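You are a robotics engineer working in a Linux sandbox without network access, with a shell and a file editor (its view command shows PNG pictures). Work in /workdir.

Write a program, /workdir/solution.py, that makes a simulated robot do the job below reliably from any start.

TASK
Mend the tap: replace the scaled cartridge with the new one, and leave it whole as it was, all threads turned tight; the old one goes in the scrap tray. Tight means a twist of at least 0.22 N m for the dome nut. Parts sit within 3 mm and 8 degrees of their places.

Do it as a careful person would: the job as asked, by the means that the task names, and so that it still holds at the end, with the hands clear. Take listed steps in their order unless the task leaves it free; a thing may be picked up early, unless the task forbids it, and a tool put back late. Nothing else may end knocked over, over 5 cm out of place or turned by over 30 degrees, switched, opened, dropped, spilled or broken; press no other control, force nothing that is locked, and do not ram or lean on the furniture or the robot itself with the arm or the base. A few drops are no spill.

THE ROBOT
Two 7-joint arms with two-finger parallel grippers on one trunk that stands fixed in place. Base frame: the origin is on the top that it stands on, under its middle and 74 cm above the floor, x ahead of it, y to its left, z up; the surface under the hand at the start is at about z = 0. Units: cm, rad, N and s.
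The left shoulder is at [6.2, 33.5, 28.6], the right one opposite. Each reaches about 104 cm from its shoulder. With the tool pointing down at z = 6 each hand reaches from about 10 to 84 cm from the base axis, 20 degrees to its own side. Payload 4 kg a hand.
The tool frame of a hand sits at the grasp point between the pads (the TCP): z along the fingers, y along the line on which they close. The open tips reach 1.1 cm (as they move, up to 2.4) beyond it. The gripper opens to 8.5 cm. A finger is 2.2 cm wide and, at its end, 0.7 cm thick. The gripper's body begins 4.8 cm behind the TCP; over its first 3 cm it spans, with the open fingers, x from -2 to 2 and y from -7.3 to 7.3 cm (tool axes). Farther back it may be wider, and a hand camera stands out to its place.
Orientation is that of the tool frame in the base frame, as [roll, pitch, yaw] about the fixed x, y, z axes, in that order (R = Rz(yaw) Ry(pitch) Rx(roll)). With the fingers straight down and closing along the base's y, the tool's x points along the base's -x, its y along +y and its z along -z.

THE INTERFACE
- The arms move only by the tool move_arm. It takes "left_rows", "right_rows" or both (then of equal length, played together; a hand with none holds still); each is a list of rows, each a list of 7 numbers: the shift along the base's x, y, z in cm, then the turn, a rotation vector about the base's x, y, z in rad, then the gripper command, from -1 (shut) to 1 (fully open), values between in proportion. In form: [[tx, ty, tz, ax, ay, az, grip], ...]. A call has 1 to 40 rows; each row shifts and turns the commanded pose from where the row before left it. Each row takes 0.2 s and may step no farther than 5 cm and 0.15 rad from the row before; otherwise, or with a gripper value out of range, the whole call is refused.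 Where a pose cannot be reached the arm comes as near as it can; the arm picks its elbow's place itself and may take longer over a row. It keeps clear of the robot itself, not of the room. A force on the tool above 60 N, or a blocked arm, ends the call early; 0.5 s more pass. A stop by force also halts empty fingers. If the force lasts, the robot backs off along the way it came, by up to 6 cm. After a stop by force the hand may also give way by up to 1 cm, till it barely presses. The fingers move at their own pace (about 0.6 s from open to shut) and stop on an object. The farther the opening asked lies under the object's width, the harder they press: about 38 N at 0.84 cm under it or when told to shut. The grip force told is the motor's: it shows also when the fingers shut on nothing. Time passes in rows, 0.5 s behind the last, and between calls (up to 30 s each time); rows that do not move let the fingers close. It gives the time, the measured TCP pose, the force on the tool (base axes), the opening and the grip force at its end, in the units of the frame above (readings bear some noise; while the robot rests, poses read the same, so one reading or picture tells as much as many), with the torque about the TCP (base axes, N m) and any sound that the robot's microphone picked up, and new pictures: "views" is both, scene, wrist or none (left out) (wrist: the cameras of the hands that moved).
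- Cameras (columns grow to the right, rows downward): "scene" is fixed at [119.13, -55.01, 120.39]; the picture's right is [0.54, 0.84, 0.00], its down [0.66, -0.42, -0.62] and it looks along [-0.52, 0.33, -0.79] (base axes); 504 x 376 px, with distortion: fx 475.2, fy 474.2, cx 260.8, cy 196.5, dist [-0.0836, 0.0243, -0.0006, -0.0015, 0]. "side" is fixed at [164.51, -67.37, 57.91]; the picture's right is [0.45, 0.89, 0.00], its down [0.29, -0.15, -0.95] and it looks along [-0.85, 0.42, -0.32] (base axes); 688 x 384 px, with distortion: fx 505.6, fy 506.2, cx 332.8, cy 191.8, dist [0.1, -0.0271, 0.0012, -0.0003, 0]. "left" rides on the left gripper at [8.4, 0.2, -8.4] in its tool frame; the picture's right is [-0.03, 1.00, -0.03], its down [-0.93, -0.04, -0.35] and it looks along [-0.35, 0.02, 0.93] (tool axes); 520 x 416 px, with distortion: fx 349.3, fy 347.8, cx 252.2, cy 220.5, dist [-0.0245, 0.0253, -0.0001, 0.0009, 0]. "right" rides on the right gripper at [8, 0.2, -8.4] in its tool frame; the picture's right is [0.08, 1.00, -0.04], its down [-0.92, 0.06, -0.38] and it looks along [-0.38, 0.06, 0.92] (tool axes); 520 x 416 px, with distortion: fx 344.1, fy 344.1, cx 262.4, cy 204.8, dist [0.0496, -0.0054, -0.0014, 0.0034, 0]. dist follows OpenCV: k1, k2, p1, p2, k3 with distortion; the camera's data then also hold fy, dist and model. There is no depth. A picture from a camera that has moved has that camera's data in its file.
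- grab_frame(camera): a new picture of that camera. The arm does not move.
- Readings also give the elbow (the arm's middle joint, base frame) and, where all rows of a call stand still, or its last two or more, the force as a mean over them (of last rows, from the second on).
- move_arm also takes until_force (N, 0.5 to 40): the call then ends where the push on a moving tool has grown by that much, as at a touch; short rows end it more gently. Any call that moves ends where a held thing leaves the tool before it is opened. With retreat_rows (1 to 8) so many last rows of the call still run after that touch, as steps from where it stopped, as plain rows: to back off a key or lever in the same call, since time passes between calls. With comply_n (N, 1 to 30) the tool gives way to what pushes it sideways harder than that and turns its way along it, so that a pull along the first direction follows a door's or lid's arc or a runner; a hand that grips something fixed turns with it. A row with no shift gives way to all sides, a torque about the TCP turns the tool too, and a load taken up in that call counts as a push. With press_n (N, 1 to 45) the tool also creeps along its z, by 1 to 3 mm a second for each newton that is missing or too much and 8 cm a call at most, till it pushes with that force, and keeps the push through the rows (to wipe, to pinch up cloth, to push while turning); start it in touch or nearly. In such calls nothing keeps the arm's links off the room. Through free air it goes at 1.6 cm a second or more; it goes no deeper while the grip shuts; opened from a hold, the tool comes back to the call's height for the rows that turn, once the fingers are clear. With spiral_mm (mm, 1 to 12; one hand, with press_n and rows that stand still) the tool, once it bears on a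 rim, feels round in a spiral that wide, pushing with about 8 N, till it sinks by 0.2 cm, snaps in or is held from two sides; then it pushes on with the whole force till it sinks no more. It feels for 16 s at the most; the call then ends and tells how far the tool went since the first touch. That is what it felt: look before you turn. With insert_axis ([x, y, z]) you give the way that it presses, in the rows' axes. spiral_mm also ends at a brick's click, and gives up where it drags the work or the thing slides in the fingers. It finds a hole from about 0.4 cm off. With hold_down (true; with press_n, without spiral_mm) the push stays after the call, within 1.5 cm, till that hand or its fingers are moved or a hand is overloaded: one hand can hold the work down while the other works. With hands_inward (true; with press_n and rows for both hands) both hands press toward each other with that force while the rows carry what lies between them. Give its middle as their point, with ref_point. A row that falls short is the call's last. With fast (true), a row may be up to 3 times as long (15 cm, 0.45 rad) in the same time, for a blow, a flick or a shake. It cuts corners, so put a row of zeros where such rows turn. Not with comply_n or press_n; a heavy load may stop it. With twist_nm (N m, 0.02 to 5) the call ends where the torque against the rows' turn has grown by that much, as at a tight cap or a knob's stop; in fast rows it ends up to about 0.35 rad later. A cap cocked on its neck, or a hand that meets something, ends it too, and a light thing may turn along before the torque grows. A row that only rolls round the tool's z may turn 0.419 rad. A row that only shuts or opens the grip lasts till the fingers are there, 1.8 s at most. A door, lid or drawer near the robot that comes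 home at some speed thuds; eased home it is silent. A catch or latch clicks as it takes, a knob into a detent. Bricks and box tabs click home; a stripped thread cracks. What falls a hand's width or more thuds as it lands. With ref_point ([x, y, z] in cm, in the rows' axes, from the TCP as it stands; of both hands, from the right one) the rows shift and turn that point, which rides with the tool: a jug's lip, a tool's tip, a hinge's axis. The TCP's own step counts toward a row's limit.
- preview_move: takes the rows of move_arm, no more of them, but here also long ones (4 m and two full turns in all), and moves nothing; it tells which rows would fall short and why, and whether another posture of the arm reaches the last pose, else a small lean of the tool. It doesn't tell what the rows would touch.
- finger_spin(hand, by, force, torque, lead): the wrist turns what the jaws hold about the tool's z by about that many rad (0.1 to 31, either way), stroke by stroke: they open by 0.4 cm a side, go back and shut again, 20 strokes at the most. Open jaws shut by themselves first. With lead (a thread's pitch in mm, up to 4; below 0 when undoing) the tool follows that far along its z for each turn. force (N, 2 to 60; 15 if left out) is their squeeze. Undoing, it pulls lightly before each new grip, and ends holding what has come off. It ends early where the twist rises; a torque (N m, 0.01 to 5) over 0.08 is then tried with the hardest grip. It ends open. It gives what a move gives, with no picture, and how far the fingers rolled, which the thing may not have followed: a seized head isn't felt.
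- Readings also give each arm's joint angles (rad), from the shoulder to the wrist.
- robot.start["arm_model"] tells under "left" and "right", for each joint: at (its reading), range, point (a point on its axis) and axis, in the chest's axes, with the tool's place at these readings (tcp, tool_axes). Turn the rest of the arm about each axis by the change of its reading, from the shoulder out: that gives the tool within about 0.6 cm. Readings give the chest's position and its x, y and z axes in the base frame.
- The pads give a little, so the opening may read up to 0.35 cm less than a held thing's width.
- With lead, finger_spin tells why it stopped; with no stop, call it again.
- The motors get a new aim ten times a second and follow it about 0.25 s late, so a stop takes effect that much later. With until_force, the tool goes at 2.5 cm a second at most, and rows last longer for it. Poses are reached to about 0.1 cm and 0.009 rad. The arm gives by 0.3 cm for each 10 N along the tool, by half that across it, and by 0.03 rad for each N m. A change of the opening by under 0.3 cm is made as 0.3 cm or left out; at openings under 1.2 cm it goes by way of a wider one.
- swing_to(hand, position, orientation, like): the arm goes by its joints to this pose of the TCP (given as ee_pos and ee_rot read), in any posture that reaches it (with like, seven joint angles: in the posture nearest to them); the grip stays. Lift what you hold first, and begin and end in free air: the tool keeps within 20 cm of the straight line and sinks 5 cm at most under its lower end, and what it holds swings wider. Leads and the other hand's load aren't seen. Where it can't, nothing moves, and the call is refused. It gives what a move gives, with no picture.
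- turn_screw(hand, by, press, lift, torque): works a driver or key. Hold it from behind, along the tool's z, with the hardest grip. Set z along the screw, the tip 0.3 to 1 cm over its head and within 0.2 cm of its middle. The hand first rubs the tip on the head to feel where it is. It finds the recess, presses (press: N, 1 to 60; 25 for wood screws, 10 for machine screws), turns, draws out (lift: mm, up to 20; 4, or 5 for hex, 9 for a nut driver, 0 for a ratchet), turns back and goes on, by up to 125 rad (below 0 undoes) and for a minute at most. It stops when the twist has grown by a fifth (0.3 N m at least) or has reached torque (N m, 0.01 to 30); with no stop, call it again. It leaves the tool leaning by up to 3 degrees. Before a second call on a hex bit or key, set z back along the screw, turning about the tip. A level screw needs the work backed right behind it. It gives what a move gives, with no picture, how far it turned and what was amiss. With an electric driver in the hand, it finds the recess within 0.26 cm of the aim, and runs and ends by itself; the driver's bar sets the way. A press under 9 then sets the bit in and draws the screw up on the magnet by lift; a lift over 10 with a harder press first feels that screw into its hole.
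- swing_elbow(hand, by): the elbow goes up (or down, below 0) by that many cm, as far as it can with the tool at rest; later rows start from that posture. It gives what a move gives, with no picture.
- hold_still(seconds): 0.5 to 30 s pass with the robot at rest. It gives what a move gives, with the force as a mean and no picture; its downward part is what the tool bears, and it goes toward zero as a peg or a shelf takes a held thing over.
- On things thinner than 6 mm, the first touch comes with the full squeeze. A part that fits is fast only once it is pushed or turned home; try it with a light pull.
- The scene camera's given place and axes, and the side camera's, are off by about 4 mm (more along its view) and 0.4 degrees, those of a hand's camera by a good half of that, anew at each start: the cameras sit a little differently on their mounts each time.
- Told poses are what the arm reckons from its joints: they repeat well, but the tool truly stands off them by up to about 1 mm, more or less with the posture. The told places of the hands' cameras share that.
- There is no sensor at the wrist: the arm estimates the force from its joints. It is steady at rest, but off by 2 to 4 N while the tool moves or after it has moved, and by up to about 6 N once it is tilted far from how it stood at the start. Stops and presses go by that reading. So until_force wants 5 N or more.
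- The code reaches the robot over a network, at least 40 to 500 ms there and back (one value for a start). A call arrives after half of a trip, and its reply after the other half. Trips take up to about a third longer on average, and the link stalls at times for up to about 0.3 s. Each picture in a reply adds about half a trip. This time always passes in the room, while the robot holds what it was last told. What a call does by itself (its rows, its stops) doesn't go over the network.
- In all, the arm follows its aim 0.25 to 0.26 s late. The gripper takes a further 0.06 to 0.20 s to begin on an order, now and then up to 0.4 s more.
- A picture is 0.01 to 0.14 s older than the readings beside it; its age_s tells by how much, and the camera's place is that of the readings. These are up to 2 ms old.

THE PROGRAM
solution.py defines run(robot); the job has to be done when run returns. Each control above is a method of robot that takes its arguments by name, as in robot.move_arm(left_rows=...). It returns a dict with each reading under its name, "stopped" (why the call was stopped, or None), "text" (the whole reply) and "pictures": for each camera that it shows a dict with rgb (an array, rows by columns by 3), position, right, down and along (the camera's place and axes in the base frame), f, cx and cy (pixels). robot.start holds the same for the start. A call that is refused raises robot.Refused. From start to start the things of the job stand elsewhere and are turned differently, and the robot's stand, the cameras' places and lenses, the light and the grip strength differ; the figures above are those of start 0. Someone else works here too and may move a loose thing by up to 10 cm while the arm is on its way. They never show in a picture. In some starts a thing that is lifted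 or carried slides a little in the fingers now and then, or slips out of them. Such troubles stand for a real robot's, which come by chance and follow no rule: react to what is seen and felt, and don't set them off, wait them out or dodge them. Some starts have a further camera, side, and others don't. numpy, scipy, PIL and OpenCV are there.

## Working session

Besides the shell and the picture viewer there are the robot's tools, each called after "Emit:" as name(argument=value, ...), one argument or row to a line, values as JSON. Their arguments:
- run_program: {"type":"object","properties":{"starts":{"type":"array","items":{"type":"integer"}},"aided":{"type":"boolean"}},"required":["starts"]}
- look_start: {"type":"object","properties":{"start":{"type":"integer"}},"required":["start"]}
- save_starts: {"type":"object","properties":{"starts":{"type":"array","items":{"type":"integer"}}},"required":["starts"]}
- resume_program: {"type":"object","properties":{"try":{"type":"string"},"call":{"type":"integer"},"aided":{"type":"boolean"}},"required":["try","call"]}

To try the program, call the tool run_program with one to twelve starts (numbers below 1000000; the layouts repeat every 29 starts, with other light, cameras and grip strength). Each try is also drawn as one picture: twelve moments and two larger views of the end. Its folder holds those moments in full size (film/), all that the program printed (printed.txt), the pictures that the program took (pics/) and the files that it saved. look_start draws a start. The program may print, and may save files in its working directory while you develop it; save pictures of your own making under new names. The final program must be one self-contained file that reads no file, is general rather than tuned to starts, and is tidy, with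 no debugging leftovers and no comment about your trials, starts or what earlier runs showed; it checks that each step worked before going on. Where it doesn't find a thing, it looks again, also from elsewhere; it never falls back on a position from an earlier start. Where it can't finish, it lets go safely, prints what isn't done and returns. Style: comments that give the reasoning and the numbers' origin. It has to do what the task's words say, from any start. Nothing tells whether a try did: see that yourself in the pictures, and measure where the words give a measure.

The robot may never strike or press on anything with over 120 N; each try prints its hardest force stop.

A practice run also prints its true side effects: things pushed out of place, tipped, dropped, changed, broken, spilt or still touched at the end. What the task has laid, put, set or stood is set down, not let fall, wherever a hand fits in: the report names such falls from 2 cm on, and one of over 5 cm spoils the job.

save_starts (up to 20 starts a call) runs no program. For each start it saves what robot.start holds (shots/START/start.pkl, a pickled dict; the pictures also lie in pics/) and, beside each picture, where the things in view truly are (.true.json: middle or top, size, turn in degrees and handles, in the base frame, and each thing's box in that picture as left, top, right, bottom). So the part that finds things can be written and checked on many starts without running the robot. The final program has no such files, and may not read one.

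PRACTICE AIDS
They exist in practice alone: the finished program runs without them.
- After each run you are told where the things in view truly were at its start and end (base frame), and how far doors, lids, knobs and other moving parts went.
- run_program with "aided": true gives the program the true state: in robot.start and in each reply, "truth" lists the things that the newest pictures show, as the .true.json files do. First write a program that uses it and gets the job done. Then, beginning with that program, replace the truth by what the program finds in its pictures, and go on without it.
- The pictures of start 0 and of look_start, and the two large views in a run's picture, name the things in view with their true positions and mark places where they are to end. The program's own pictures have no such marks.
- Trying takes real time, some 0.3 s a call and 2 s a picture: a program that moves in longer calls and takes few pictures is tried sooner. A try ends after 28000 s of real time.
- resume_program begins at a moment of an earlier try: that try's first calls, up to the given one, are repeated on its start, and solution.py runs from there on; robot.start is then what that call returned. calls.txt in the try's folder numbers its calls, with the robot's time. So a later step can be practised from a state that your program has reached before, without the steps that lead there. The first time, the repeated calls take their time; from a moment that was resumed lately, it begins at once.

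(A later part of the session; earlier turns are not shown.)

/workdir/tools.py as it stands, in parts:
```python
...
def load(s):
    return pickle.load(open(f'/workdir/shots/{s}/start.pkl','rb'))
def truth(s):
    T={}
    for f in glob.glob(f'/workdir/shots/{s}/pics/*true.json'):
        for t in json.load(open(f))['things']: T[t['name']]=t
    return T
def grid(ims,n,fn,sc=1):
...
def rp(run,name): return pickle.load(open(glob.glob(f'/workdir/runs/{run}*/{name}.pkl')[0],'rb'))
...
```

```bash
cd /workdir && cat base3.py; cat solution.py; cat last.sh; ls shots/0 shots/0/pics; cat shots/0/pics/*scene*.true.json
```

```text
import numpy as np, cv2, pickle
from scipy.spatial.transform import Rotation as Rot
def Rz(a): return Rot.from_rotvec([0,0,a]).as_matrix()
def down(a):
    # tool x points along azimuth a
    return Rz(a)@np.diag([1.,-1,-1])
class Arm:
    def __init__(s,robot,side,st):
        s.r=robot; s.side=side; s.st=st; s.g=min(1,st['last'][side+'_grip_width']/4.25-1)
    @property
    def p(s): return np.array(s.st['last'][s.side+'_ee_pos'])
    @property
    def R(s): return Rot.from_euler('xyz',s.st['last'][s.side+'_ee_rot']).as_matrix()
    def rows(s,rows,**k):
        r=s.r.move_arm(**{s.side+'_rows':[[float(x) for x in w] for w in rows]},**k); s.st['last']=r; s.show(); return r
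    def show(s):
        r=s.st['last']; h=s.side
        print(r['time_s'],r[h+'_ee_pos'],r[h+'_ee_rot'],'F',r[h+'_force'],'T',r[h+'_wrist_torque'],'w',r[h+'_grip_width'],r[h+'_grasp_force'],'j',r[h+'_joint angles'],r['stopped'],r.get('sound'))
    def go(s,p=None,R=None,step=4,turn=.14,**k):
        d=np.zeros(3) if p is None else np.array(p)-s.p
        w=np.zeros(3) if R is None else Rot.from_matrix(R@s.R.T).as_rotvec()
        n=int(max(1,np.ceil(np.linalg.norm(d)/step),np.ceil(np.linalg.norm(w)/turn)))
        n=min(n,40)
        return s.rows([[*(d/n),*(w/n),s.g]]*n,**k)
    def grip(s,w,**k):
        s.g=float(np.clip(w/4.25-1,-1,1)); return s.rows([[0]*6+[s.g]]*2,**k)
    def pic(s,name):
        r=s.r.grab_frame(camera=s.side); P=r['pictures'][s.side]
        pickle.dump((P,r.get('truth'),s.p,s.R),open(name+'.pkl','wb')); return P
    def lookat(s,target,az,el,dist):
        # camera at azimuth az / elevation el from the target
        P=s.r.start['pictures'][s.side]; R0=Rot.from_euler('xyz',s.r.start[s.side+'_ee_rot']).as_matrix()
        C=R0.T@np.array([P['right'],P['down'],P['along']]).T; c=R0.T@(P['position']-np.array(s.r.start[s.side+'_ee_pos']))
        u=np.array([np.cos(az)*np.cos(el),np.sin(az)*np.cos(el),np.sin(el)])
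        al=-u; ri=np.array([-np.sin(az),np.cos(az),0]); dn=np.cross(al,ri)
        R=Rot.from_matrix(np.array([ri,dn,al]).T@C.T).as_matrix()
        return np.array(target)+u*dist-R@c,R
import numpy as np
from scipy.spatial.transform import Rotation as Rot
def rot(ax,a):
    x,y,z=ax; K=np.array([[0,-z,y],[z,0,-x],[-y,x,0]]); return np.eye(3)+np.sin(a)*K+(1-np.cos(a))*K@K
class Chain:
    def __init__(s,start,side):
        m=start['arm_model'][side]; o=np.array(start['chest position'])
        s.q0=np.array(m['at']); s.lo,s.hi=np.array(m['range']).T
        s.pt=np.array(m['point'])+o; s.ax=np.array(m['axis']); s.ax/=np.linalg.norm(s.ax,axis=1)[:,None]
        s.tcp=np.array(m['tcp'])+o; s.R0=np.array(m['tool_axes']).T
    def fk(s,q):
        R=np.eye(3); t=np.zeros(3); P=[];A=[]
        for i in range(7):
            P.append(R@s.pt[i]+t); A.append(R@s.ax[i])
            R=R@rot(s.ax[i],q[i]-s.q0[i]); t=P[-1]-R@s.pt[i]
        return R@s.tcp+t,R@s.R0,np.array(P),np.array(A)
    def ik(s,p,R):
        w=p-R[:,2]*31; sg=s.ax[0][2]; az=np.arctan2(w[1]-s.pt[0][1],w[0]-s.pt[0][0]); best=None
        for j5 in (0,1.5,-1.5):
            q=np.array([sg*az,.7,0,1.3,j5,1.,0.])
            for it in range(80):
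                t,Q,P,A=s.fk(q); e=np.r_[(p-t)/40,Rot.from_matrix(R@Q.T).as_rotvec()]
                if np.abs(e).max()<1e-4: break
                J=np.vstack([np.cross(A,t-P).T/40,A.T]); J[:,2]=0
                d=J.T@np.linalg.solve(J@J.T+1e-3*np.eye(6),e); q+=d*min(1,.4/np.abs(d).max())
            q=(q+np.pi)%(2*np.pi)-np.pi
            m=min((q-s.lo).min(),(s.hi-q).min())
            if np.abs(e).max()<1e-3 and (best is None or m>best[0]): best=(m,q)
        return best
def tr(A,names=None):
    T={t['name']:t for t in A.r.grab_frame(camera='scene')['truth']+A.r.grab_frame(camera=A.side)['truth']}
    for t in T.values():
        if 'leaf' not in t['name'] and 'tray' not in t['name'] and (names is None or any(n in t['name'] for n in names)): print('   ',t['name'],t.get('centre'),t['yaw'],t.get('tilt'),t.get('foot_top_z'))
    return T
def extra(r):
    print([l for l in r['text'].split('\n') if not l.startswith(('left_','right_','chest','time_s')) and 'joints allow' not in l])
def swing(A,p,R):
    b=Chain(A.r.start,A.side).ik(np.array(p,float),R); print('ik',b)
    A.st['last']=A.r.swing_to(hand=A.side,position=[float(v) for v in p],orientation=Rot.from_matrix(R).as_euler('xyz').tolist(),like=b[1].tolist()); A.show()
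def lean(az,t,roll):
    return Rz(az)@Rot.from_rotvec([0,t,0]).as_matrix()@down(roll)

class Arm2(Arm):
    def __init__(s,*a):
        super().__init__(*a); s.cp,s.cR=s.p,s.R; s.quiet=True
    def show(s,n=None):
        if n is None: return
        r=s.st['last']; h=s.side
        print(n,r[h+'_ee_pos'],'err',np.round(s.p-s.cp,2),np.round(Rot.from_matrix(s.R@s.cR.T).as_rotvec(),3),'F',r[h+'_force'],'T',r[h+'_wrist_torque'][2],'w',r[h+'_grip_width'],
              [l[:200] for l in r['text'].split('\n') if not l.startswith(('left_','right_','chest','time_s')) and 'joints allow' not in l and 'as much as was asked; the' not in l] or '')
    def rows(s,rows,**k):
        r=super().rows(rows,**k)
        for w in rows: s.cp=s.cp+w[:3]; s.cR=Rot.from_rotvec(w[3:6]).as_matrix()@s.cR
        if r['stopped'] or 'press_n' in k: s.cp,s.cR=s.p,s.R
        return r
    def go(s,p=None,R=None,step=4,turn=.14,still=0,**k):
        d=np.zeros(3) if p is None else np.array(p)-s.cp
        w=np.zeros(3) if R is None else Rot.from_matrix(R@s.cR.T).as_rotvec()
        n=min(40-still,int(max(1,np.ceil(np.linalg.norm(d)/step),np.ceil(np.linalg.norm(w)/turn))))
        D=np.diff(np.round(np.outer(np.arange(n+1)/n,d),2),axis=0)
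        return s.rows([[*e,*(w/n),s.g] for e in D]+[[0]*6+[s.g]]*still,**k)
    def swing(s,p,R):
        b=Chain(s.model,s.side).ik(np.array(p,float),R)
        s.st['last']=s.r.swing_to(hand=s.side,position=[float(v) for v in p],orientation=Rot.from_matrix(R).as_euler('xyz').tolist(),like=b[1].tolist()); s.cp,s.cR=np.array(p,float),R
Arm2.model={'arm_model': {'left': {'at': [0.41609, 0.20665, -0.31765, 1.50884, 0.06493, 1.43361, 2.4089], 'range': [[-3.05433, 3.05433], [-2.19911, 2.19911], [-3.05433, 3.05433], [0.03491, 2.53073], [-3.05433, 3.05433], [-2.04204, 2.04204], [-3.05433, 3.05433]], 'point': [[6.0, 33.0, -12.83], [6.22, 33.49, 0.0], [10.42, 32.33, 20.59], [13.95, 30.11, 41.23], [28.83, 15.77, 38.47], [36.6, 8.71, 37.05], [36.63, 8.67, 20.31]], 'axis': [[0.0, 0.0, -1.0], [0.4042, 0.9147, 0.0], [0.1877, -0.0829, 0.9787], [0.6635, 0.7454, -0.0641], [0.7345, -0.6653, -0.134], [0.6714, 0.7411, 0.0002], [0.0022, -0.0017, -1.0]], 'slides': [False, False, False, False, False, False, False], 'tcp': [36.66, 8.64, 6.1], 'tool_axes': [[-1.0, 0.0033, -0.0022], [0.0033, 1.0, -0.0017], [0.0022, -0.0017, -1.0]]}, 'right': {'at': [1.94779, -0.5325, 1.14162, 1.69332, 0.48433, 1.67534, 2.33316], 'range': [[-3.05433, 3.05433], [-2.19911, 2.19911], [-3.05433, 3.05433], [0.03491, 2.53073], [-3.05433, 3.05433], [-2.04204, 2.04204], [-3.05433, 3.05433]], 'point': [[6.0, -33.0, -12.83], [6.5, -32.8, 0.0], [11.03, -42.5, 18.13], [14.53, -52.06, 36.55], [28.38, -36.67, 39.02], [35.63, -29.03, 40.12], [35.63, -29.03, 23.38]], 'axis': [[0.0, 0.0, 1.0], [-0.9298, -0.3682, 0.0], [-0.1869, 0.4721, -0.8615], [-0.6753, 0.5752, 0.4617], [-0.6853, -0.7208, -0.1044], [-0.7246, 0.6892, -0.0016], [-0.0012, 0.0011, 1.0]], 'slides': [False, False, False, False, False, False, False], 'tcp': [35.65, -29.05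, 9.17], 'tool_axes': [[-1.0, -0.002, -0.0012], [-0.002, 1.0, -0.0011], [0.0012, -0.0011, -1.0]]}}, 'chest position': [0.0, 0.0, 28.58]}
import numpy as np, cv2, pickle
from scipy.spatial.transform import Rotation as Rot
def Rz(a): return Rot.from_rotvec([0,0,a]).as_matrix()
def down(a):
    # tool x points along azimuth a
    return Rz(a)@np.diag([1.,-1,-1])
class Arm:
    def __init__(s,robot,side,st):
        s.r=robot; s.side=side; s.st=st; s.g=min(1,st['last'][side+'_grip_width']/4.25-1)
    @property
    def p(s): return np.array(s.st['last'][s.side+'_ee_pos'])
    @property
    def R(s): return Rot.from_euler('xyz',s.st['last'][s.side+'_ee_rot']).as_matrix()
    def rows(s,rows,**k):
        r=s.r.move_arm(**{s.side+'_rows':[[float(x) for x in w] for w in rows]},**k); s.st['last']=r; s.show(); return r
    def show(s):
        r=s.st['last']; h=s.side
        print(r['time_s'],r[h+'_ee_pos'],r[h+'_ee_rot'],'F',r[h+'_force'],'T',r[h+'_wrist_torque'],'w',r[h+'_grip_width'],r[h+'_grasp_force'],'j',r[h+'_joint angles'],r['stopped'],r.get('sound'))
    def go(s,p=None,R=None,step=4,turn=.14,**k):
        d=np.zeros(3) if p is None else np.array(p)-s.p
        w=np.zeros(3) if R is None else Rot.from_matrix(R@s.R.T).as_rotvec()
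        n=int(max(1,np.ceil(np.linalg.norm(d)/step),np.ceil(np.linalg.norm(w)/turn)))
        n=min(n,40)
        return s.rows([[*(d/n),*(w/n),s.g]]*n,**k)
    def grip(s,w,**k):
        s.g=float(np.clip(w/4.25-1,-1,1)); return s.rows([[0]*6+[s.g]]*2,**k)
    def pic(s,name):
        r=s.r.grab_frame(camera=s.side); P=r['pictures'][s.side]
        pickle.dump((P,r.get('truth'),s.p,s.R),open(name+'.pkl','wb')); return P
    def lookat(s,target,az,el,dist):
        # camera at azimuth az / elevation el from the target
        P=s.r.start['pictures'][s.side]; R0=Rot.from_euler('xyz',s.r.start[s.side+'_ee_rot']).as_matrix()
        C=R0.T@np.array([P['right'],P['down'],P['along']]).T; c=R0.T@(P['position']-np.array(s.r.start[s.side+'_ee_pos']))
        u=np.array([np.cos(az)*np.cos(el),np.sin(az)*np.cos(el),np.sin(el)])
        al=-u; ri=np.array([-np.sin(az),np.cos(az),0]); dn=np.cross(al,ri)
        R=Rot.from_matrix(np.array([ri,dn,al]).T@C.T).as_matrix()
        return np.array(target)+u*dist-R@c,R
import numpy as np
from scipy.spatial.transform import Rotation as Rot
def rot(ax,a):
    x,y,z=ax; K=np.array([[0,-z,y],[z,0,-x],[-y,x,0]]); return np.eye(3)+np.sin(a)*K+(1-np.cos(a))*K@K
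class Chain:
    def __init__(s,start,side):
        m=start['arm_model'][side]; o=np.array(start['chest position'])
        s.q0=np.array(m['at']); s.lo,s.hi=np.array(m['range']).T
        s.pt=np.array(m['point'])+o; s.ax=np.array(m['axis']); s.ax/=np.linalg.norm(s.ax,axis=1)[:,None]
        s.tcp=np.array(m['tcp'])+o; s.R0=np.array(m['tool_axes']).T
    def fk(s,q):
        R=np.eye(3); t=np.zeros(3); P=[];A=[]
        for i in range(7):
            P.append(R@s.pt[i]+t); A.append(R@s.ax[i])
            R=R@rot(s.ax[i],q[i]-s.q0[i]); t=P[-1]-R@s.pt[i]
        return R@s.tcp+t,R@s.R0,np.array(P),np.array(A)
    def ik(s,p,R):
        w=p-R[:,2]*31; sg=s.ax[0][2]; az=np.arctan2(w[1]-s.pt[0][1],w[0]-s.pt[0][0]); best=None
        for j5 in (0,1.5,-1.5):
            q=np.array([sg*az,.7,0,1.3,j5,1.,0.])
            for it in range(80):
                t,Q,P,A=s.fk(q); e=np.r_[(p-t)/40,Rot.from_matrix(R@Q.T).as_rotvec()]
                if np.abs(e).max()<1e-4: break
                J=np.vstack([np.cross(A,t-P).T/40,A.T]); J[:,2]=0
                d=J.T@np.linalg.solve(J@J.T+1e-3*np.eye(6),e); q+=d*min(1,.4/np.abs(d).max())
            q=(q+np.pi)%(2*np.pi)-np.pi
            m=min((q-s.lo).min(),(s.hi-q).min())
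            if np.abs(e).max()<1e-3 and (best is None or m>best[0]): best=(m,q)
        return best
def tr(A,names=None):
    T={t['name']:t for t in A.r.grab_frame(camera='scene')['truth']+A.r.grab_frame(camera=A.side)['truth']}
    for t in T.values():
        if 'leaf' not in t['name'] and 'tray' not in t['name'] and (names is None or any(n in t['name'] for n in names)): print('   ',t['name'],t.get('centre'),t['yaw'],t.get('tilt'),t.get('foot_top_z'))
    return T
def extra(r):
    print([l for l in r['text'].split('\n') if not l.startswith(('left_','right_','chest','time_s')) and 'joints allow' not in l])
def swing(A,p,R):
    b=Chain(A.r.start,A.side).ik(np.array(p,float),R); print('ik',b)
    A.st['last']=A.r.swing_to(hand=A.side,position=[float(v) for v in p],orientation=Rot.from_matrix(R).as_euler('xyz').tolist(),like=b[1].tolist()); A.show()
def lean(az,t,roll):
    return Rz(az)@Rot.from_rotvec([0,t,0]).as_matrix()@down(roll)

class Arm2(Arm):
    def __init__(s,*a):
        super().__init__(*a); s.cp,s.cR=s.p,s.R; s.quiet=True
    def show(s,n=None):
        if n is None: return
        r=s.st['last']; h=s.side
        print(n,r[h+'_ee_pos'],'err',np.round(s.p-s.cp,2),np.round(Rot.from_matrix(s.R@s.cR.T).as_rotvec(),3),'F',r[h+'_force'],'T',r[h+'_wrist_torque'][2],'w',r[h+'_grip_width'],
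              [l[:200] for l in r['text'].split('\n') if not l.startswith(('left_','right_','chest','time_s')) and 'joints allow' not in l and 'as much as was asked; the' not in l] or '')
    def rows(s,rows,**k):
        r=super().rows(rows,**k)
        for w in rows: s.cp=s.cp+w[:3]; s.cR=Rot.from_rotvec(w[3:6]).as_matrix()@s.cR
        if r['stopped'] or 'press_n' in k: s.cp,s.cR=s.p,s.R
        return r
    def go(s,p=None,R=None,step=4,turn=.14,still=0,**k):
        d=np.zeros(3) if p is None else np.array(p)-s.cp
        w=np.zeros(3) if R is None else Rot.from_matrix(R@s.cR.T).as_rotvec()
        n=min(40-still,int(max(1,np.ceil(np.linalg.norm(d)/step),np.ceil(np.linalg.norm(w)/turn))))
        D=np.diff(np.round(np.outer(np.arange(n+1)/n,d),2),axis=0)
        return s.rows([[*e,*(w/n),s.g] for e in D]+[[0]*6+[s.g]]*still,**k)
    def swing(s,p,R):
        b=Chain(s.model,s.side).ik(np.array(p,float),R)
        s.st['last']=s.r.swing_to(hand=s.side,position=[float(v) for v in p],orientation=Rot.from_matrix(R).as_euler('xyz').tolist(),like=b[1].tolist()); s.cp,s.cR=np.array(p,float),R
Arm2.model={'arm_model': {'left': {'at': [0.41609, 0.20665, -0.31765, 1.50884, 0.06493, 1.43361, 2.4089], 'range': [[-3.05433, 3.05433], [-2.19911, 2.19911], [-3.05433, 3.05433], [0.03491, 2.53073], [-3.05433, 3.05433], [-2.04204, 2.04204], [-3.05433, 3.05433]], 'point': [[6.0, 33.0, -12.83], [6.22, 33.49, 0.0], [10.42, 32.33, 20.59], [13.95, 30.11, 41.23], [28.83, 15.77, 38.47], [36.6, 8.71, 37.05], [36.63, 8.67, 20.31]], 'axis': [[0.0, 0.0, -1.0], [0.4042, 0.9147, 0.0], [0.1877, -0.0829, 0.9787], [0.6635, 0.7454, -0.0641], [0.7345, -0.6653, -0.134], [0.6714, 0.7411, 0.0002], [0.0022, -0.0017, -1.0]], 'slides': [False, False, False, False, False, False, False], 'tcp': [36.66, 8.64, 6.1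], 'tool_axes': [[-1.0, 0.0033, -0.0022], [0.0033, 1.0, -0.0017], [0.0022, -0.0017, -1.0]]}, 'right': {'at': [1.94779, -0.5325, 1.14162, 1.69332, 0.48433, 1.67534, 2.33316], 'range': [[-3.05433, 3.05433], [-2.19911, 2.19911], [-3.05433, 3.05433], [0.03491, 2.53073], [-3.05433, 3.05433], [-2.04204, 2.04204], [-3.05433, 3.05433]], 'point': [[6.0, -33.0, -12.83], [6.5, -32.8, 0.0], [11.03, -42.5, 18.13], [14.53, -52.06, 36.55], [28.38, -36.67, 39.02], [35.63, -29.03, 40.12], [35.63, -29.03, 23.38]], 'axis': [[0.0, 0.0, 1.0], [-0.9298, -0.3682, 0.0], [-0.1869, 0.4721, -0.8615], [-0.6753, 0.5752, 0.4617], [-0.6853, -0.7208, -0.1044], [-0.7246, 0.6892, -0.0016], [-0.0012, 0.0011, 1.0]], 'slides': [False, False, False, False, False, False, False], 'tcp': [35.65, -29.05, 9.17], 'tool_axes': [[-1.0, -0.002, -0.0012], [-0.002, 1.0, -0.0011], [0.0012, -0.0011, -1.0]]}}, 'chest position': [0.0, 0.0, 28.58]}
def run(robot):
    st={'last':robot.start}; A=Arm2(robot,'right',st); A.g=-1; H=Arm2(robot,'left',st); H.g=-1
    x,y=57.9,-17.35; az=np.radians(129)
    A.grip(6.5); Q=H.R
    H.go(H.cp+Rz(az)@[5,0,5]); hp=np.array([x,y,3])+Rz(.02)@[8.5,4.2,0]-2.4*Q[:,2]-1.1*Q[:,0]
    Q=lean(np.radians(95),np.radians(52),0); hp=np.array([x,y,3])+Rz(.02)@[8.5,4.2,0]-2.4*Q[:,2]-1.1*Q[:,0]
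    H.go(hp+[0,4,4],Q); H.go(hp+[0,0,.6]); H.rows([[0]*6+[-1]]*5,press_n=35,insert_axis=[-.25,.3,-1],hold_down=True); H.show('H')
    def ang():
        T={t['name']:t for t in robot.grab_frame(camera='right')['truth']}; return T['dome nut']['yaw'],T['mixer tap body']['yaw']
    def yw(): return round(np.degrees(np.arctan2(A.R[1,0],A.R[0,0])),1)
    A.go([x,y,12],down(-1.5)); A.grip(0); print(ang(),yw())
    A.go(None,Rz(.7)@A.cR,turn=.05); print('undone',ang(),yw())
    for tw in (.15,.2,.3,.3,.4,.5,.5,.7,.9,1.2,1.6):
        r=A.go(None,Rz(-.8)@A.cR,turn=.02,twist_nm=tw); print(tw,ang(),yw(),r['right_wrist_torque'][2],r.get('heard'),(r['stopped'] or '')[:60])
        if not r['stopped']: break
f=$(ls -d /workdir/runs/* | tail -1); echo $f; cat $f/printed.txt | sed 's/ j \[[^]]*\]//; s/None//g' | grep -v '^\[\]' | cut -c1-${1:-170}
shots/0:
pics
start.pkl

shots/0/pics:
000_left.json
000_left.png
000_left.true.json
000_right.json
000_right.png
000_right.true.json
000_scene.json
000_scene.png
000_scene.true.json
000_side.json
000_side.png
000_side.true.json
{"time_s": 0.0, "things": [{"name": "mixer tap body", "centre": [59.0, -16.0, 5.4], "size": [17.7, 11.2, 10.7], "yaw": 19.0, "tilt": 0, "foot_top_z": [0.0, 10.7], "box": [230, 228, 301, 289]}, {"name": "new cartridge", "centre": [39.5, -16.4, 3.2], "size": [3.6, 3.3, 6.3], "yaw": -15.0, "tilt": 0, "foot_top_z": [0.0, 6.3], "box": [224, 201, 236, 218]}, {"name": "dome nut", "centre": [57.3, -16.6, 11.0], "size": [4.8, 4.8, 2.8], "yaw": -52.0, "tilt": 0, "foot_top_z": [9.6, 12.4], "box": [251, 231, 269, 246]}, {"name": "tap lever", "centre": [59.9, -15.7, 14.0], "size": [9.3, 3.6, 2.3], "yaw": 19.0, "tilt": 0, "foot_top_z": [12.8, 15.1], "box": [253, 222, 283, 244]}, {"name": "scrap tray", "top": [81.8, -3.4, 0.4], "size":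 [12.0, 12.0], "yaw": 16.0}, {"name": "mixer tap leaflet", "centre": [45.0, 24.6, 13.3], "size": [42.0, 19.3, 26.5], "yaw": 5.0, "tilt": 0, "foot_top_z": [0.0, 26.5], "box": [283, 72, 423, 228]}]}
```

View /workdir/start0/pics/000_scene.png

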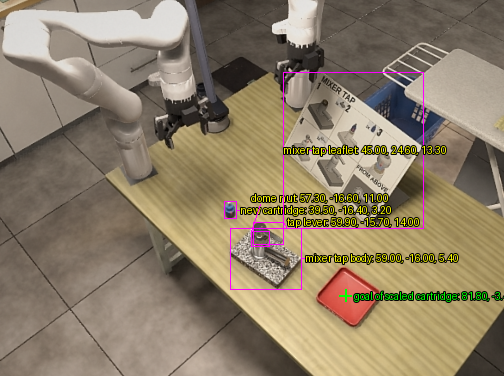

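```bash
cd /workdir && python -c "
from tools import *
ims=[rp('003',n)[0]['rgb'] for n in ['tap0','tap1','tap2','car0','car1','car2']]
grid(ims,3,'v/r1.png')
ims=[rp('006','a%d'%i)[0]['rgb'] for i in range(9)]
grid(ims,3,'v/r2.png')
for s in range(29):
    T=truth(s); 
    def f(n):
        t=T.get(n); 
        return None if t is None else (t.get('centre') or t.get('top'),t['yaw'])
    print(s,f('dome nut'),T['mixer tap body']['yaw'],T['mixer tap body']['size'][0],f('new cartridge'),f('scrap tray'),f('mixer tap leaflet'))
"; ls runs; ls runs/003*
```

```text
003_start0
004_start0
006_start0
007_start0
008_start0
009_start29
010_start29
011_start29
012_start29
013_start29
014_start29
015_start29
016_start29
017_start29
calls.txt
car0.pkl
car1.pkl
car2.pkl
car3.pkl
car4.pkl
film
film.png
leaf0.pkl
leaf1.pkl
leaf2.pkl
pics
printed.txt
solution.py
tap0.pkl
tap1.pkl
tap2.pkl
tapside.pklTraceback (most recent call last):
  File "<string>", line 5, in <module>
    ims=[rp('006','a%d'%i)[0]['rgb'] for i in range(9)]
         ~~^^^^^^^^^^^^^^^
  File "/workdir/tools.py", line 18, in rp
    def rp(run,name): return pickle.load(open(glob.glob(f'/workdir/runs/{run}*/{name}.pkl')[0],'rb'))
                                              ~~~~~~~~~~~~~~~~~~~~~~~~~~~~~~~~~~~~~~~~~~~~~^^^
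IndexError: list index out of range
```

```bash
cd /workdir && ls runs/006* runs/008*; python -c "
from tools import *
for s in range(29):
    T=truth(s); 
    def f(n):
        t=T.get(n); 
        return None if t is None else (t.get('centre') or t.get('top'),t['yaw'])
    print(s,f('dome nut'),T['mixer tap body']['yaw'],T['mixer tap body']['size'][0],f('new cartridge'),f('scrap tray'),f('mixer tap leaflet'))
"
```

```text
runs/006_start0:
a0.pkl
a3.pkl
a4.pkl
a5.pkl
a6.pkl
a7.pkl
a8.pkl
a9.pkl
calls.txt
film
film.png
h0.pkl
pics
printed.txt
solution.py

runs/008_start0:
b0.pkl
b1.pkl
b10.pkl
b11.pkl
b2.pkl
b3.pkl
b4.pkl
b5.pkl
b6.pkl
b7.pkl
b8.pkl
b9.pkl
calls.txt
film
film.png
pics
printed.txt
solution.py
0 ([57.3, -16.6, 11.0], -52.0) 19.0 17.7 ([39.5, -16.4, 3.2], -15.0) ([81.8, -3.4, 0.4], 16.0) ([45.0, 24.6, 13.3], 5.0)
1 ([27.1, 0.7, 11.1], -84.0) 71.0 19.2 ([13.0, -14.5, 2.7], 90.0) ([22.5, 36.4, 0.3], 52.0) None
2 ([29.2, 2.4, 10.3], -140.0) 88.0 17.7 ([16.2, -15.2, 2.6], 72.0) ([21.4, 34.8, 0.6], 69.0) None
3 ([49.5, 24.7, 10.6], -58.0) -177.0 18.2 ([72.2, 21.9, 2.6], 148.0) ([23.8, 20.6, 0.5], 175.0) ([53.4, -14.1, 12.6], -175.0)
4 ([58.1, 14.0, 10.8], -123.0) 169.0 18.0 ([76.4, -1.7, 3.0], -175.0) ([28.6, 7.4, 1.0], 133.0) ([42.9, -30.9, 13.0], 174.0)
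5 ([63.9, 17.8, 10.7], 166.0) 166.0 17.6 ([76.7, 1.2, 3.1], 177.0) ([30.0, 13.5, 1.0], 169.0) ([52.3, -30.8, 13.2], -179.0)
6 ([54.1, 29.8, 11.0], 116.0) 174.0 17.9 ([70.5, 13.7, 3.2], -171.0) ([22.1, 18.1, 1.1], 158.0) ([51.4, -19.6, 13.3], -179.0)
7 ([40.6, 39.7, 10.8], 175.0) -151.0 18.5 ([65.6, 34.0, 2.6], -142.0) ([17.1, 20.6, 0.4], -169.0) ([48.7, -7.5, 12.6], -149.0)
8 ([54.0, 26.8, 11.1], 177.0) 177.0 18.7 ([69.7, 18.0, 3.1], 142.0) ([23.7, 10.0, 0.8], 147.0) ([58.3, -19.1, 13.0], 170.0)
9 ([53.1, 21.4, 11.1], 167.0) 167.0 18.3 ([71.3, 15.1, 3.2], 176.0) ([24.2, 12.3, 1.1], -153.0) ([44.2, -19.3, 13.2], 180.0)
10 ([29.6, -5.8, 9.9], 60.0) 60.0 17.8 ([18.3, -24.0, 2.2], 100.0) ([18.8, 25.0, 0.2], 100.0) None
11 ([50.2, 22.1, 10.9], 143.0) -173.0 18.1 ([71.6, 17.3, 3.0], 146.0) ([23.2, 10.9, 0.1], 180.0) ([49.7, -17.1, 13.0], -170.0)
12 ([33.8, -9.9, 10.4], 29.0) 91.0 17.7 ([25.2, -27.2, 2.7], 87.0) ([19.4, 15.2, 0.6], 115.0) None
13 ([49.0, 23.9, 11.1], -178.0) -178.0 19.1 ([66.8, 20.9, 2.9], -157.0) ([24.8, 13.3, 0.6], -179.0) ([46.9, -17.7, 12.7], 174.0)
14 ([58.3, 12.2, 10.7], 179.0) 179.0 18.4 ([77.2, 0.1, 2.8], 161.0) ([27.6, 7.0, 0.6], -148.0) ([44.5, -29.3, 12.8], 179.0)
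15 ([65.0, 21.0, 10.7], -126.0) 172.0 18.6 ([77.3, 9.7, 2.6], -177.0) ([28.6, 10.8, 0.4], 133.0) ([52.3, -24.1, 12.6], -174.0)
16 ([55.3, 23.5, 10.8], 175.0) 175.0 18.3 ([71.1, 4.4, 2.9], 170.0) ([24.3, 11.5, 0.8], 158.0) ([43.1, -24.0, 12.9], 172.0)
17 ([24.5, -31.1, 11.1], 13.0) 13.0 18.7 ([18.7, -20.9, 3.0], -9.0) ([68.1, -9.8, 0.8], 12.0) ([42.5, 24.2, 13.0], 22.0)
18 ([29.0, -0.5, 11.0], 86.0) 86.0 19.2 ([14.6, -16.3, 2.7], 64.0) ([22.0, 32.0, 0.3], 82.0) None
19 ([32.2, 34.5, 10.0], -148.0) -148.0 17.6 ([58.9, 29.9, 2.4], 175.0) ([13.1, 19.6, -0.3], -162.0) ([54.5, -8.2, 12.5], 180.0)
20 ([53.6, 28.1, 10.9], -86.0) -168.0 19.1 ([71.2, 19.0, 2.6], 158.0) ([23.7, 15.3, 0.4], -144.0) ([45.4, -18.5, 12.5], 164.0)
21 ([30.3, -17.6, 10.9], 162.0) 86.0 19.0 ([25.8, -38.4, 2.7], 115.0) ([17.4, 10.6, -0.3], 64.0) None
22 ([40.2, 36.9, 10.9], -160.0) -160.0 18.9 ([66.4, 28.5, 2.8], 172.0) ([18.1, 15.3, 0.5], -177.0) ([56.9, -8.9, 12.6], -151.0)
23 ([26.1, 0.2, 10.5], -107.0) 85.0 17.8 ([15.5, -12.1, 2.8], 73.0) ([25.8, 31.5, 0.7], 53.0) None
24 ([24.1, 6.0, 10.7], 163.0) 86.0 18.8 ([9.3, -12.3, 2.6], 62.0) ([22.7, 34.2, 0.4], 100.0) None
25 ([41.3, 37.1, 10.0], -176.0) -176.0 17.7 ([71.3, 34.8, 2.4], 142.0) ([21.6, 22.5, 0.3], -156.0) ([63.7, -6.0, 12.5], -179.0)
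26 ([60.3, 29.7, 11.1], -177.0) -177.0 18.9 ([76.5, 17.7, 3.0], 177.0) ([23.5, 16.9, 0.8], 144.0) ([46.8, -20.2, 12.9], 179.0)
27 ([23.0, -17.3, 11.7], 128.0) 93.0 18.8 ([21.5, -37.3, 3.4], 91.0) ([23.9, 7.4, 1.1], 101.0) None
28 ([62.8, 21.3, 10.1], 171.0) 171.0 18.2 ([73.2, 11.6, 2.3], -177.0) ([25.0, 11.2, 0.2], 176.0) ([42.7, -24.7, 12.3], 175.0)
```

View /workdir/v/r1.png

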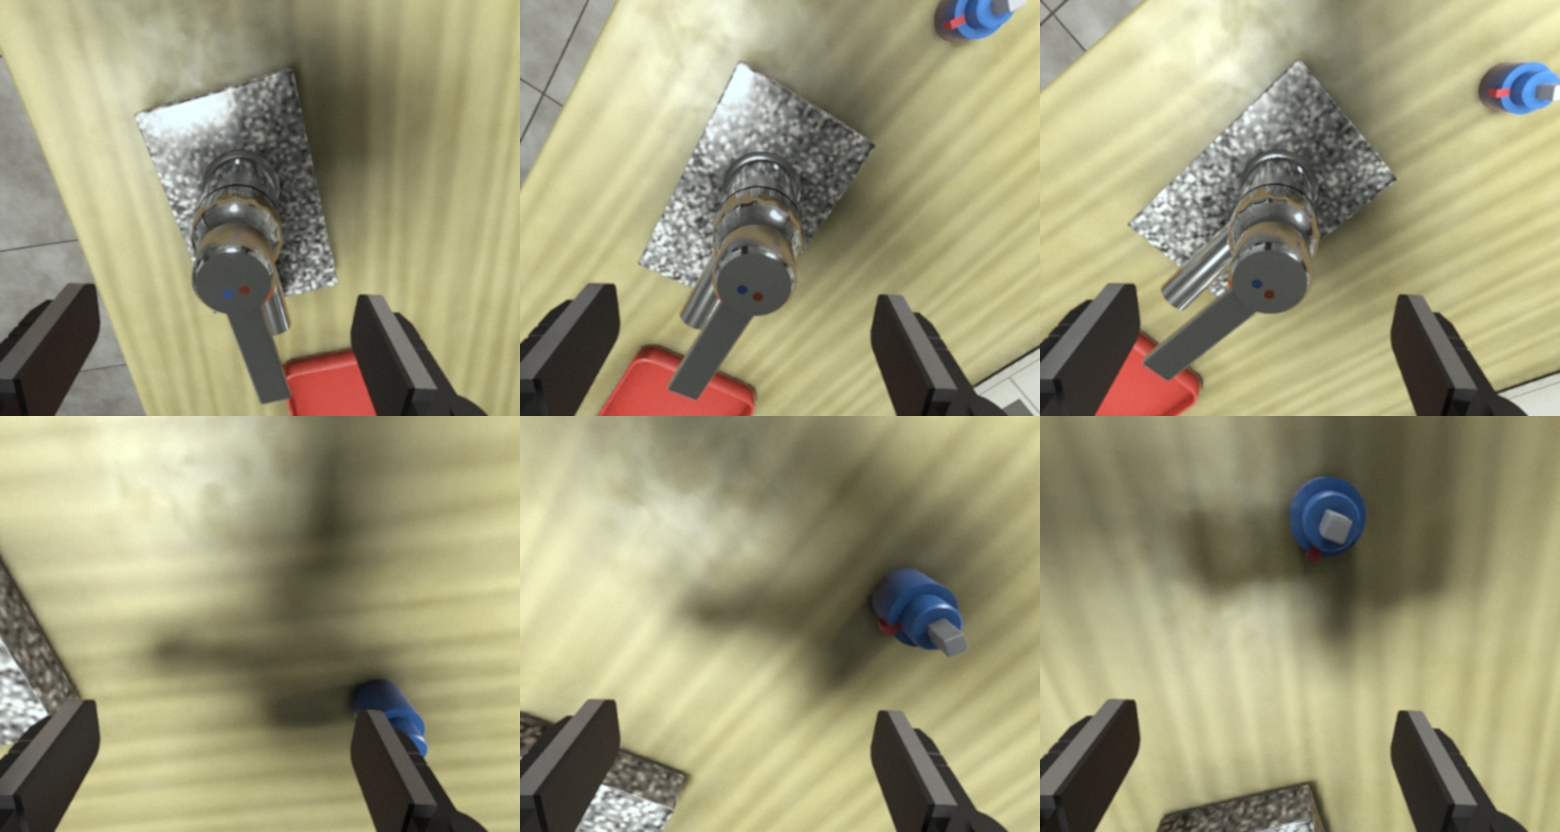

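```bash
cd /workdir && python -c "
from tools import *
ims=[rp('008','b%d'%i)[0]['rgb'] for i in range(12)]
grid(ims,4,'v/r2.png',.9)
ims=[rp('003',n)[0]['rgb'] for n in ['tapside','car3','car4','leaf0','leaf1','leaf2']]
grid(ims,3,'v/r3.png')
"
```

```text
(no output)
```

View /workdir/v/r2.png

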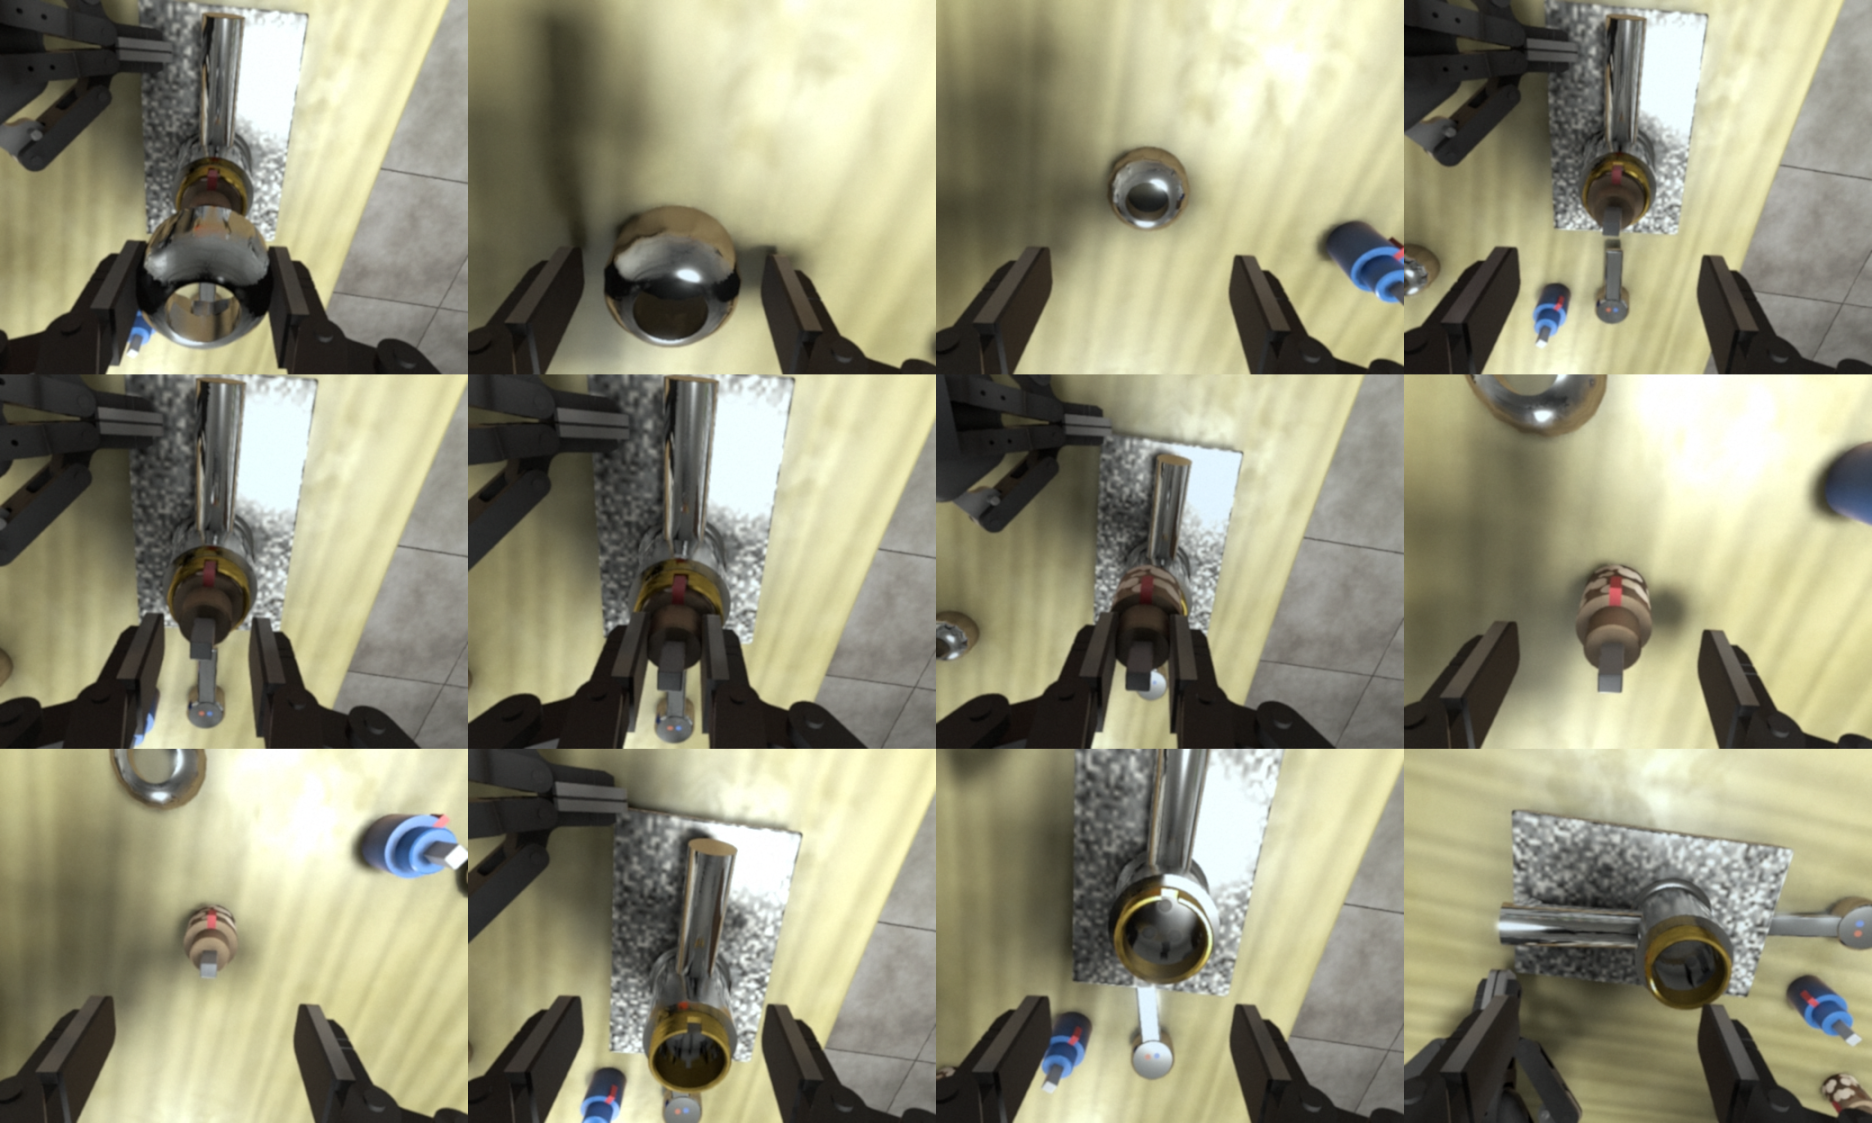

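View /workdir/v/r3.png

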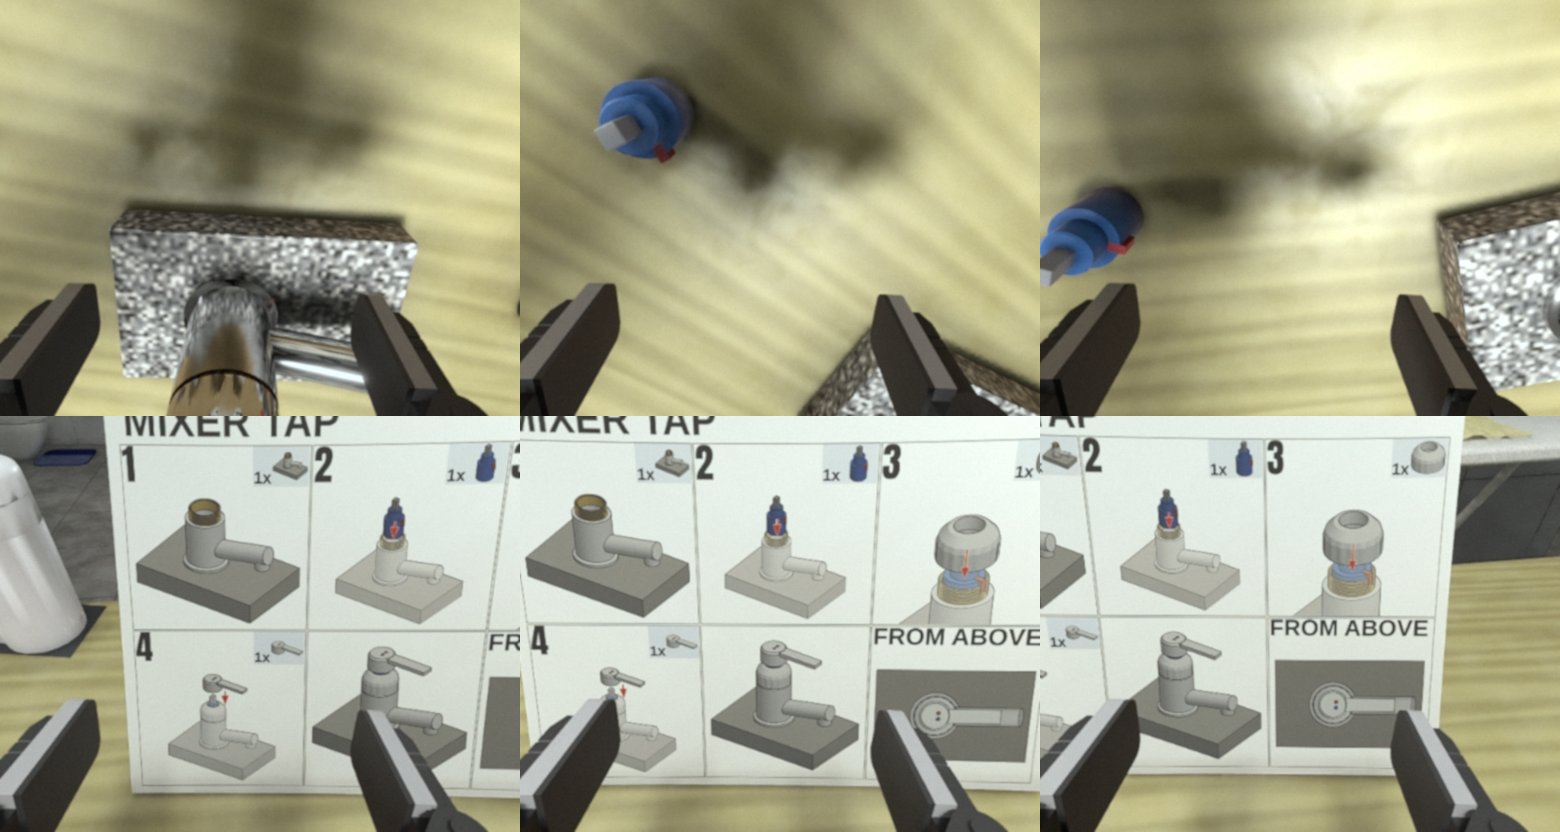

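```bash
cd /workdir && python -c "
from tools import *
ims=[load(s)['pictures']['scene']['rgb'] for s in [1,3,4,7,10,15,17,19,21,24,25,27]]
grid(ims,4,'v/r2.png',.95)
"
```

```text
(no output)
```

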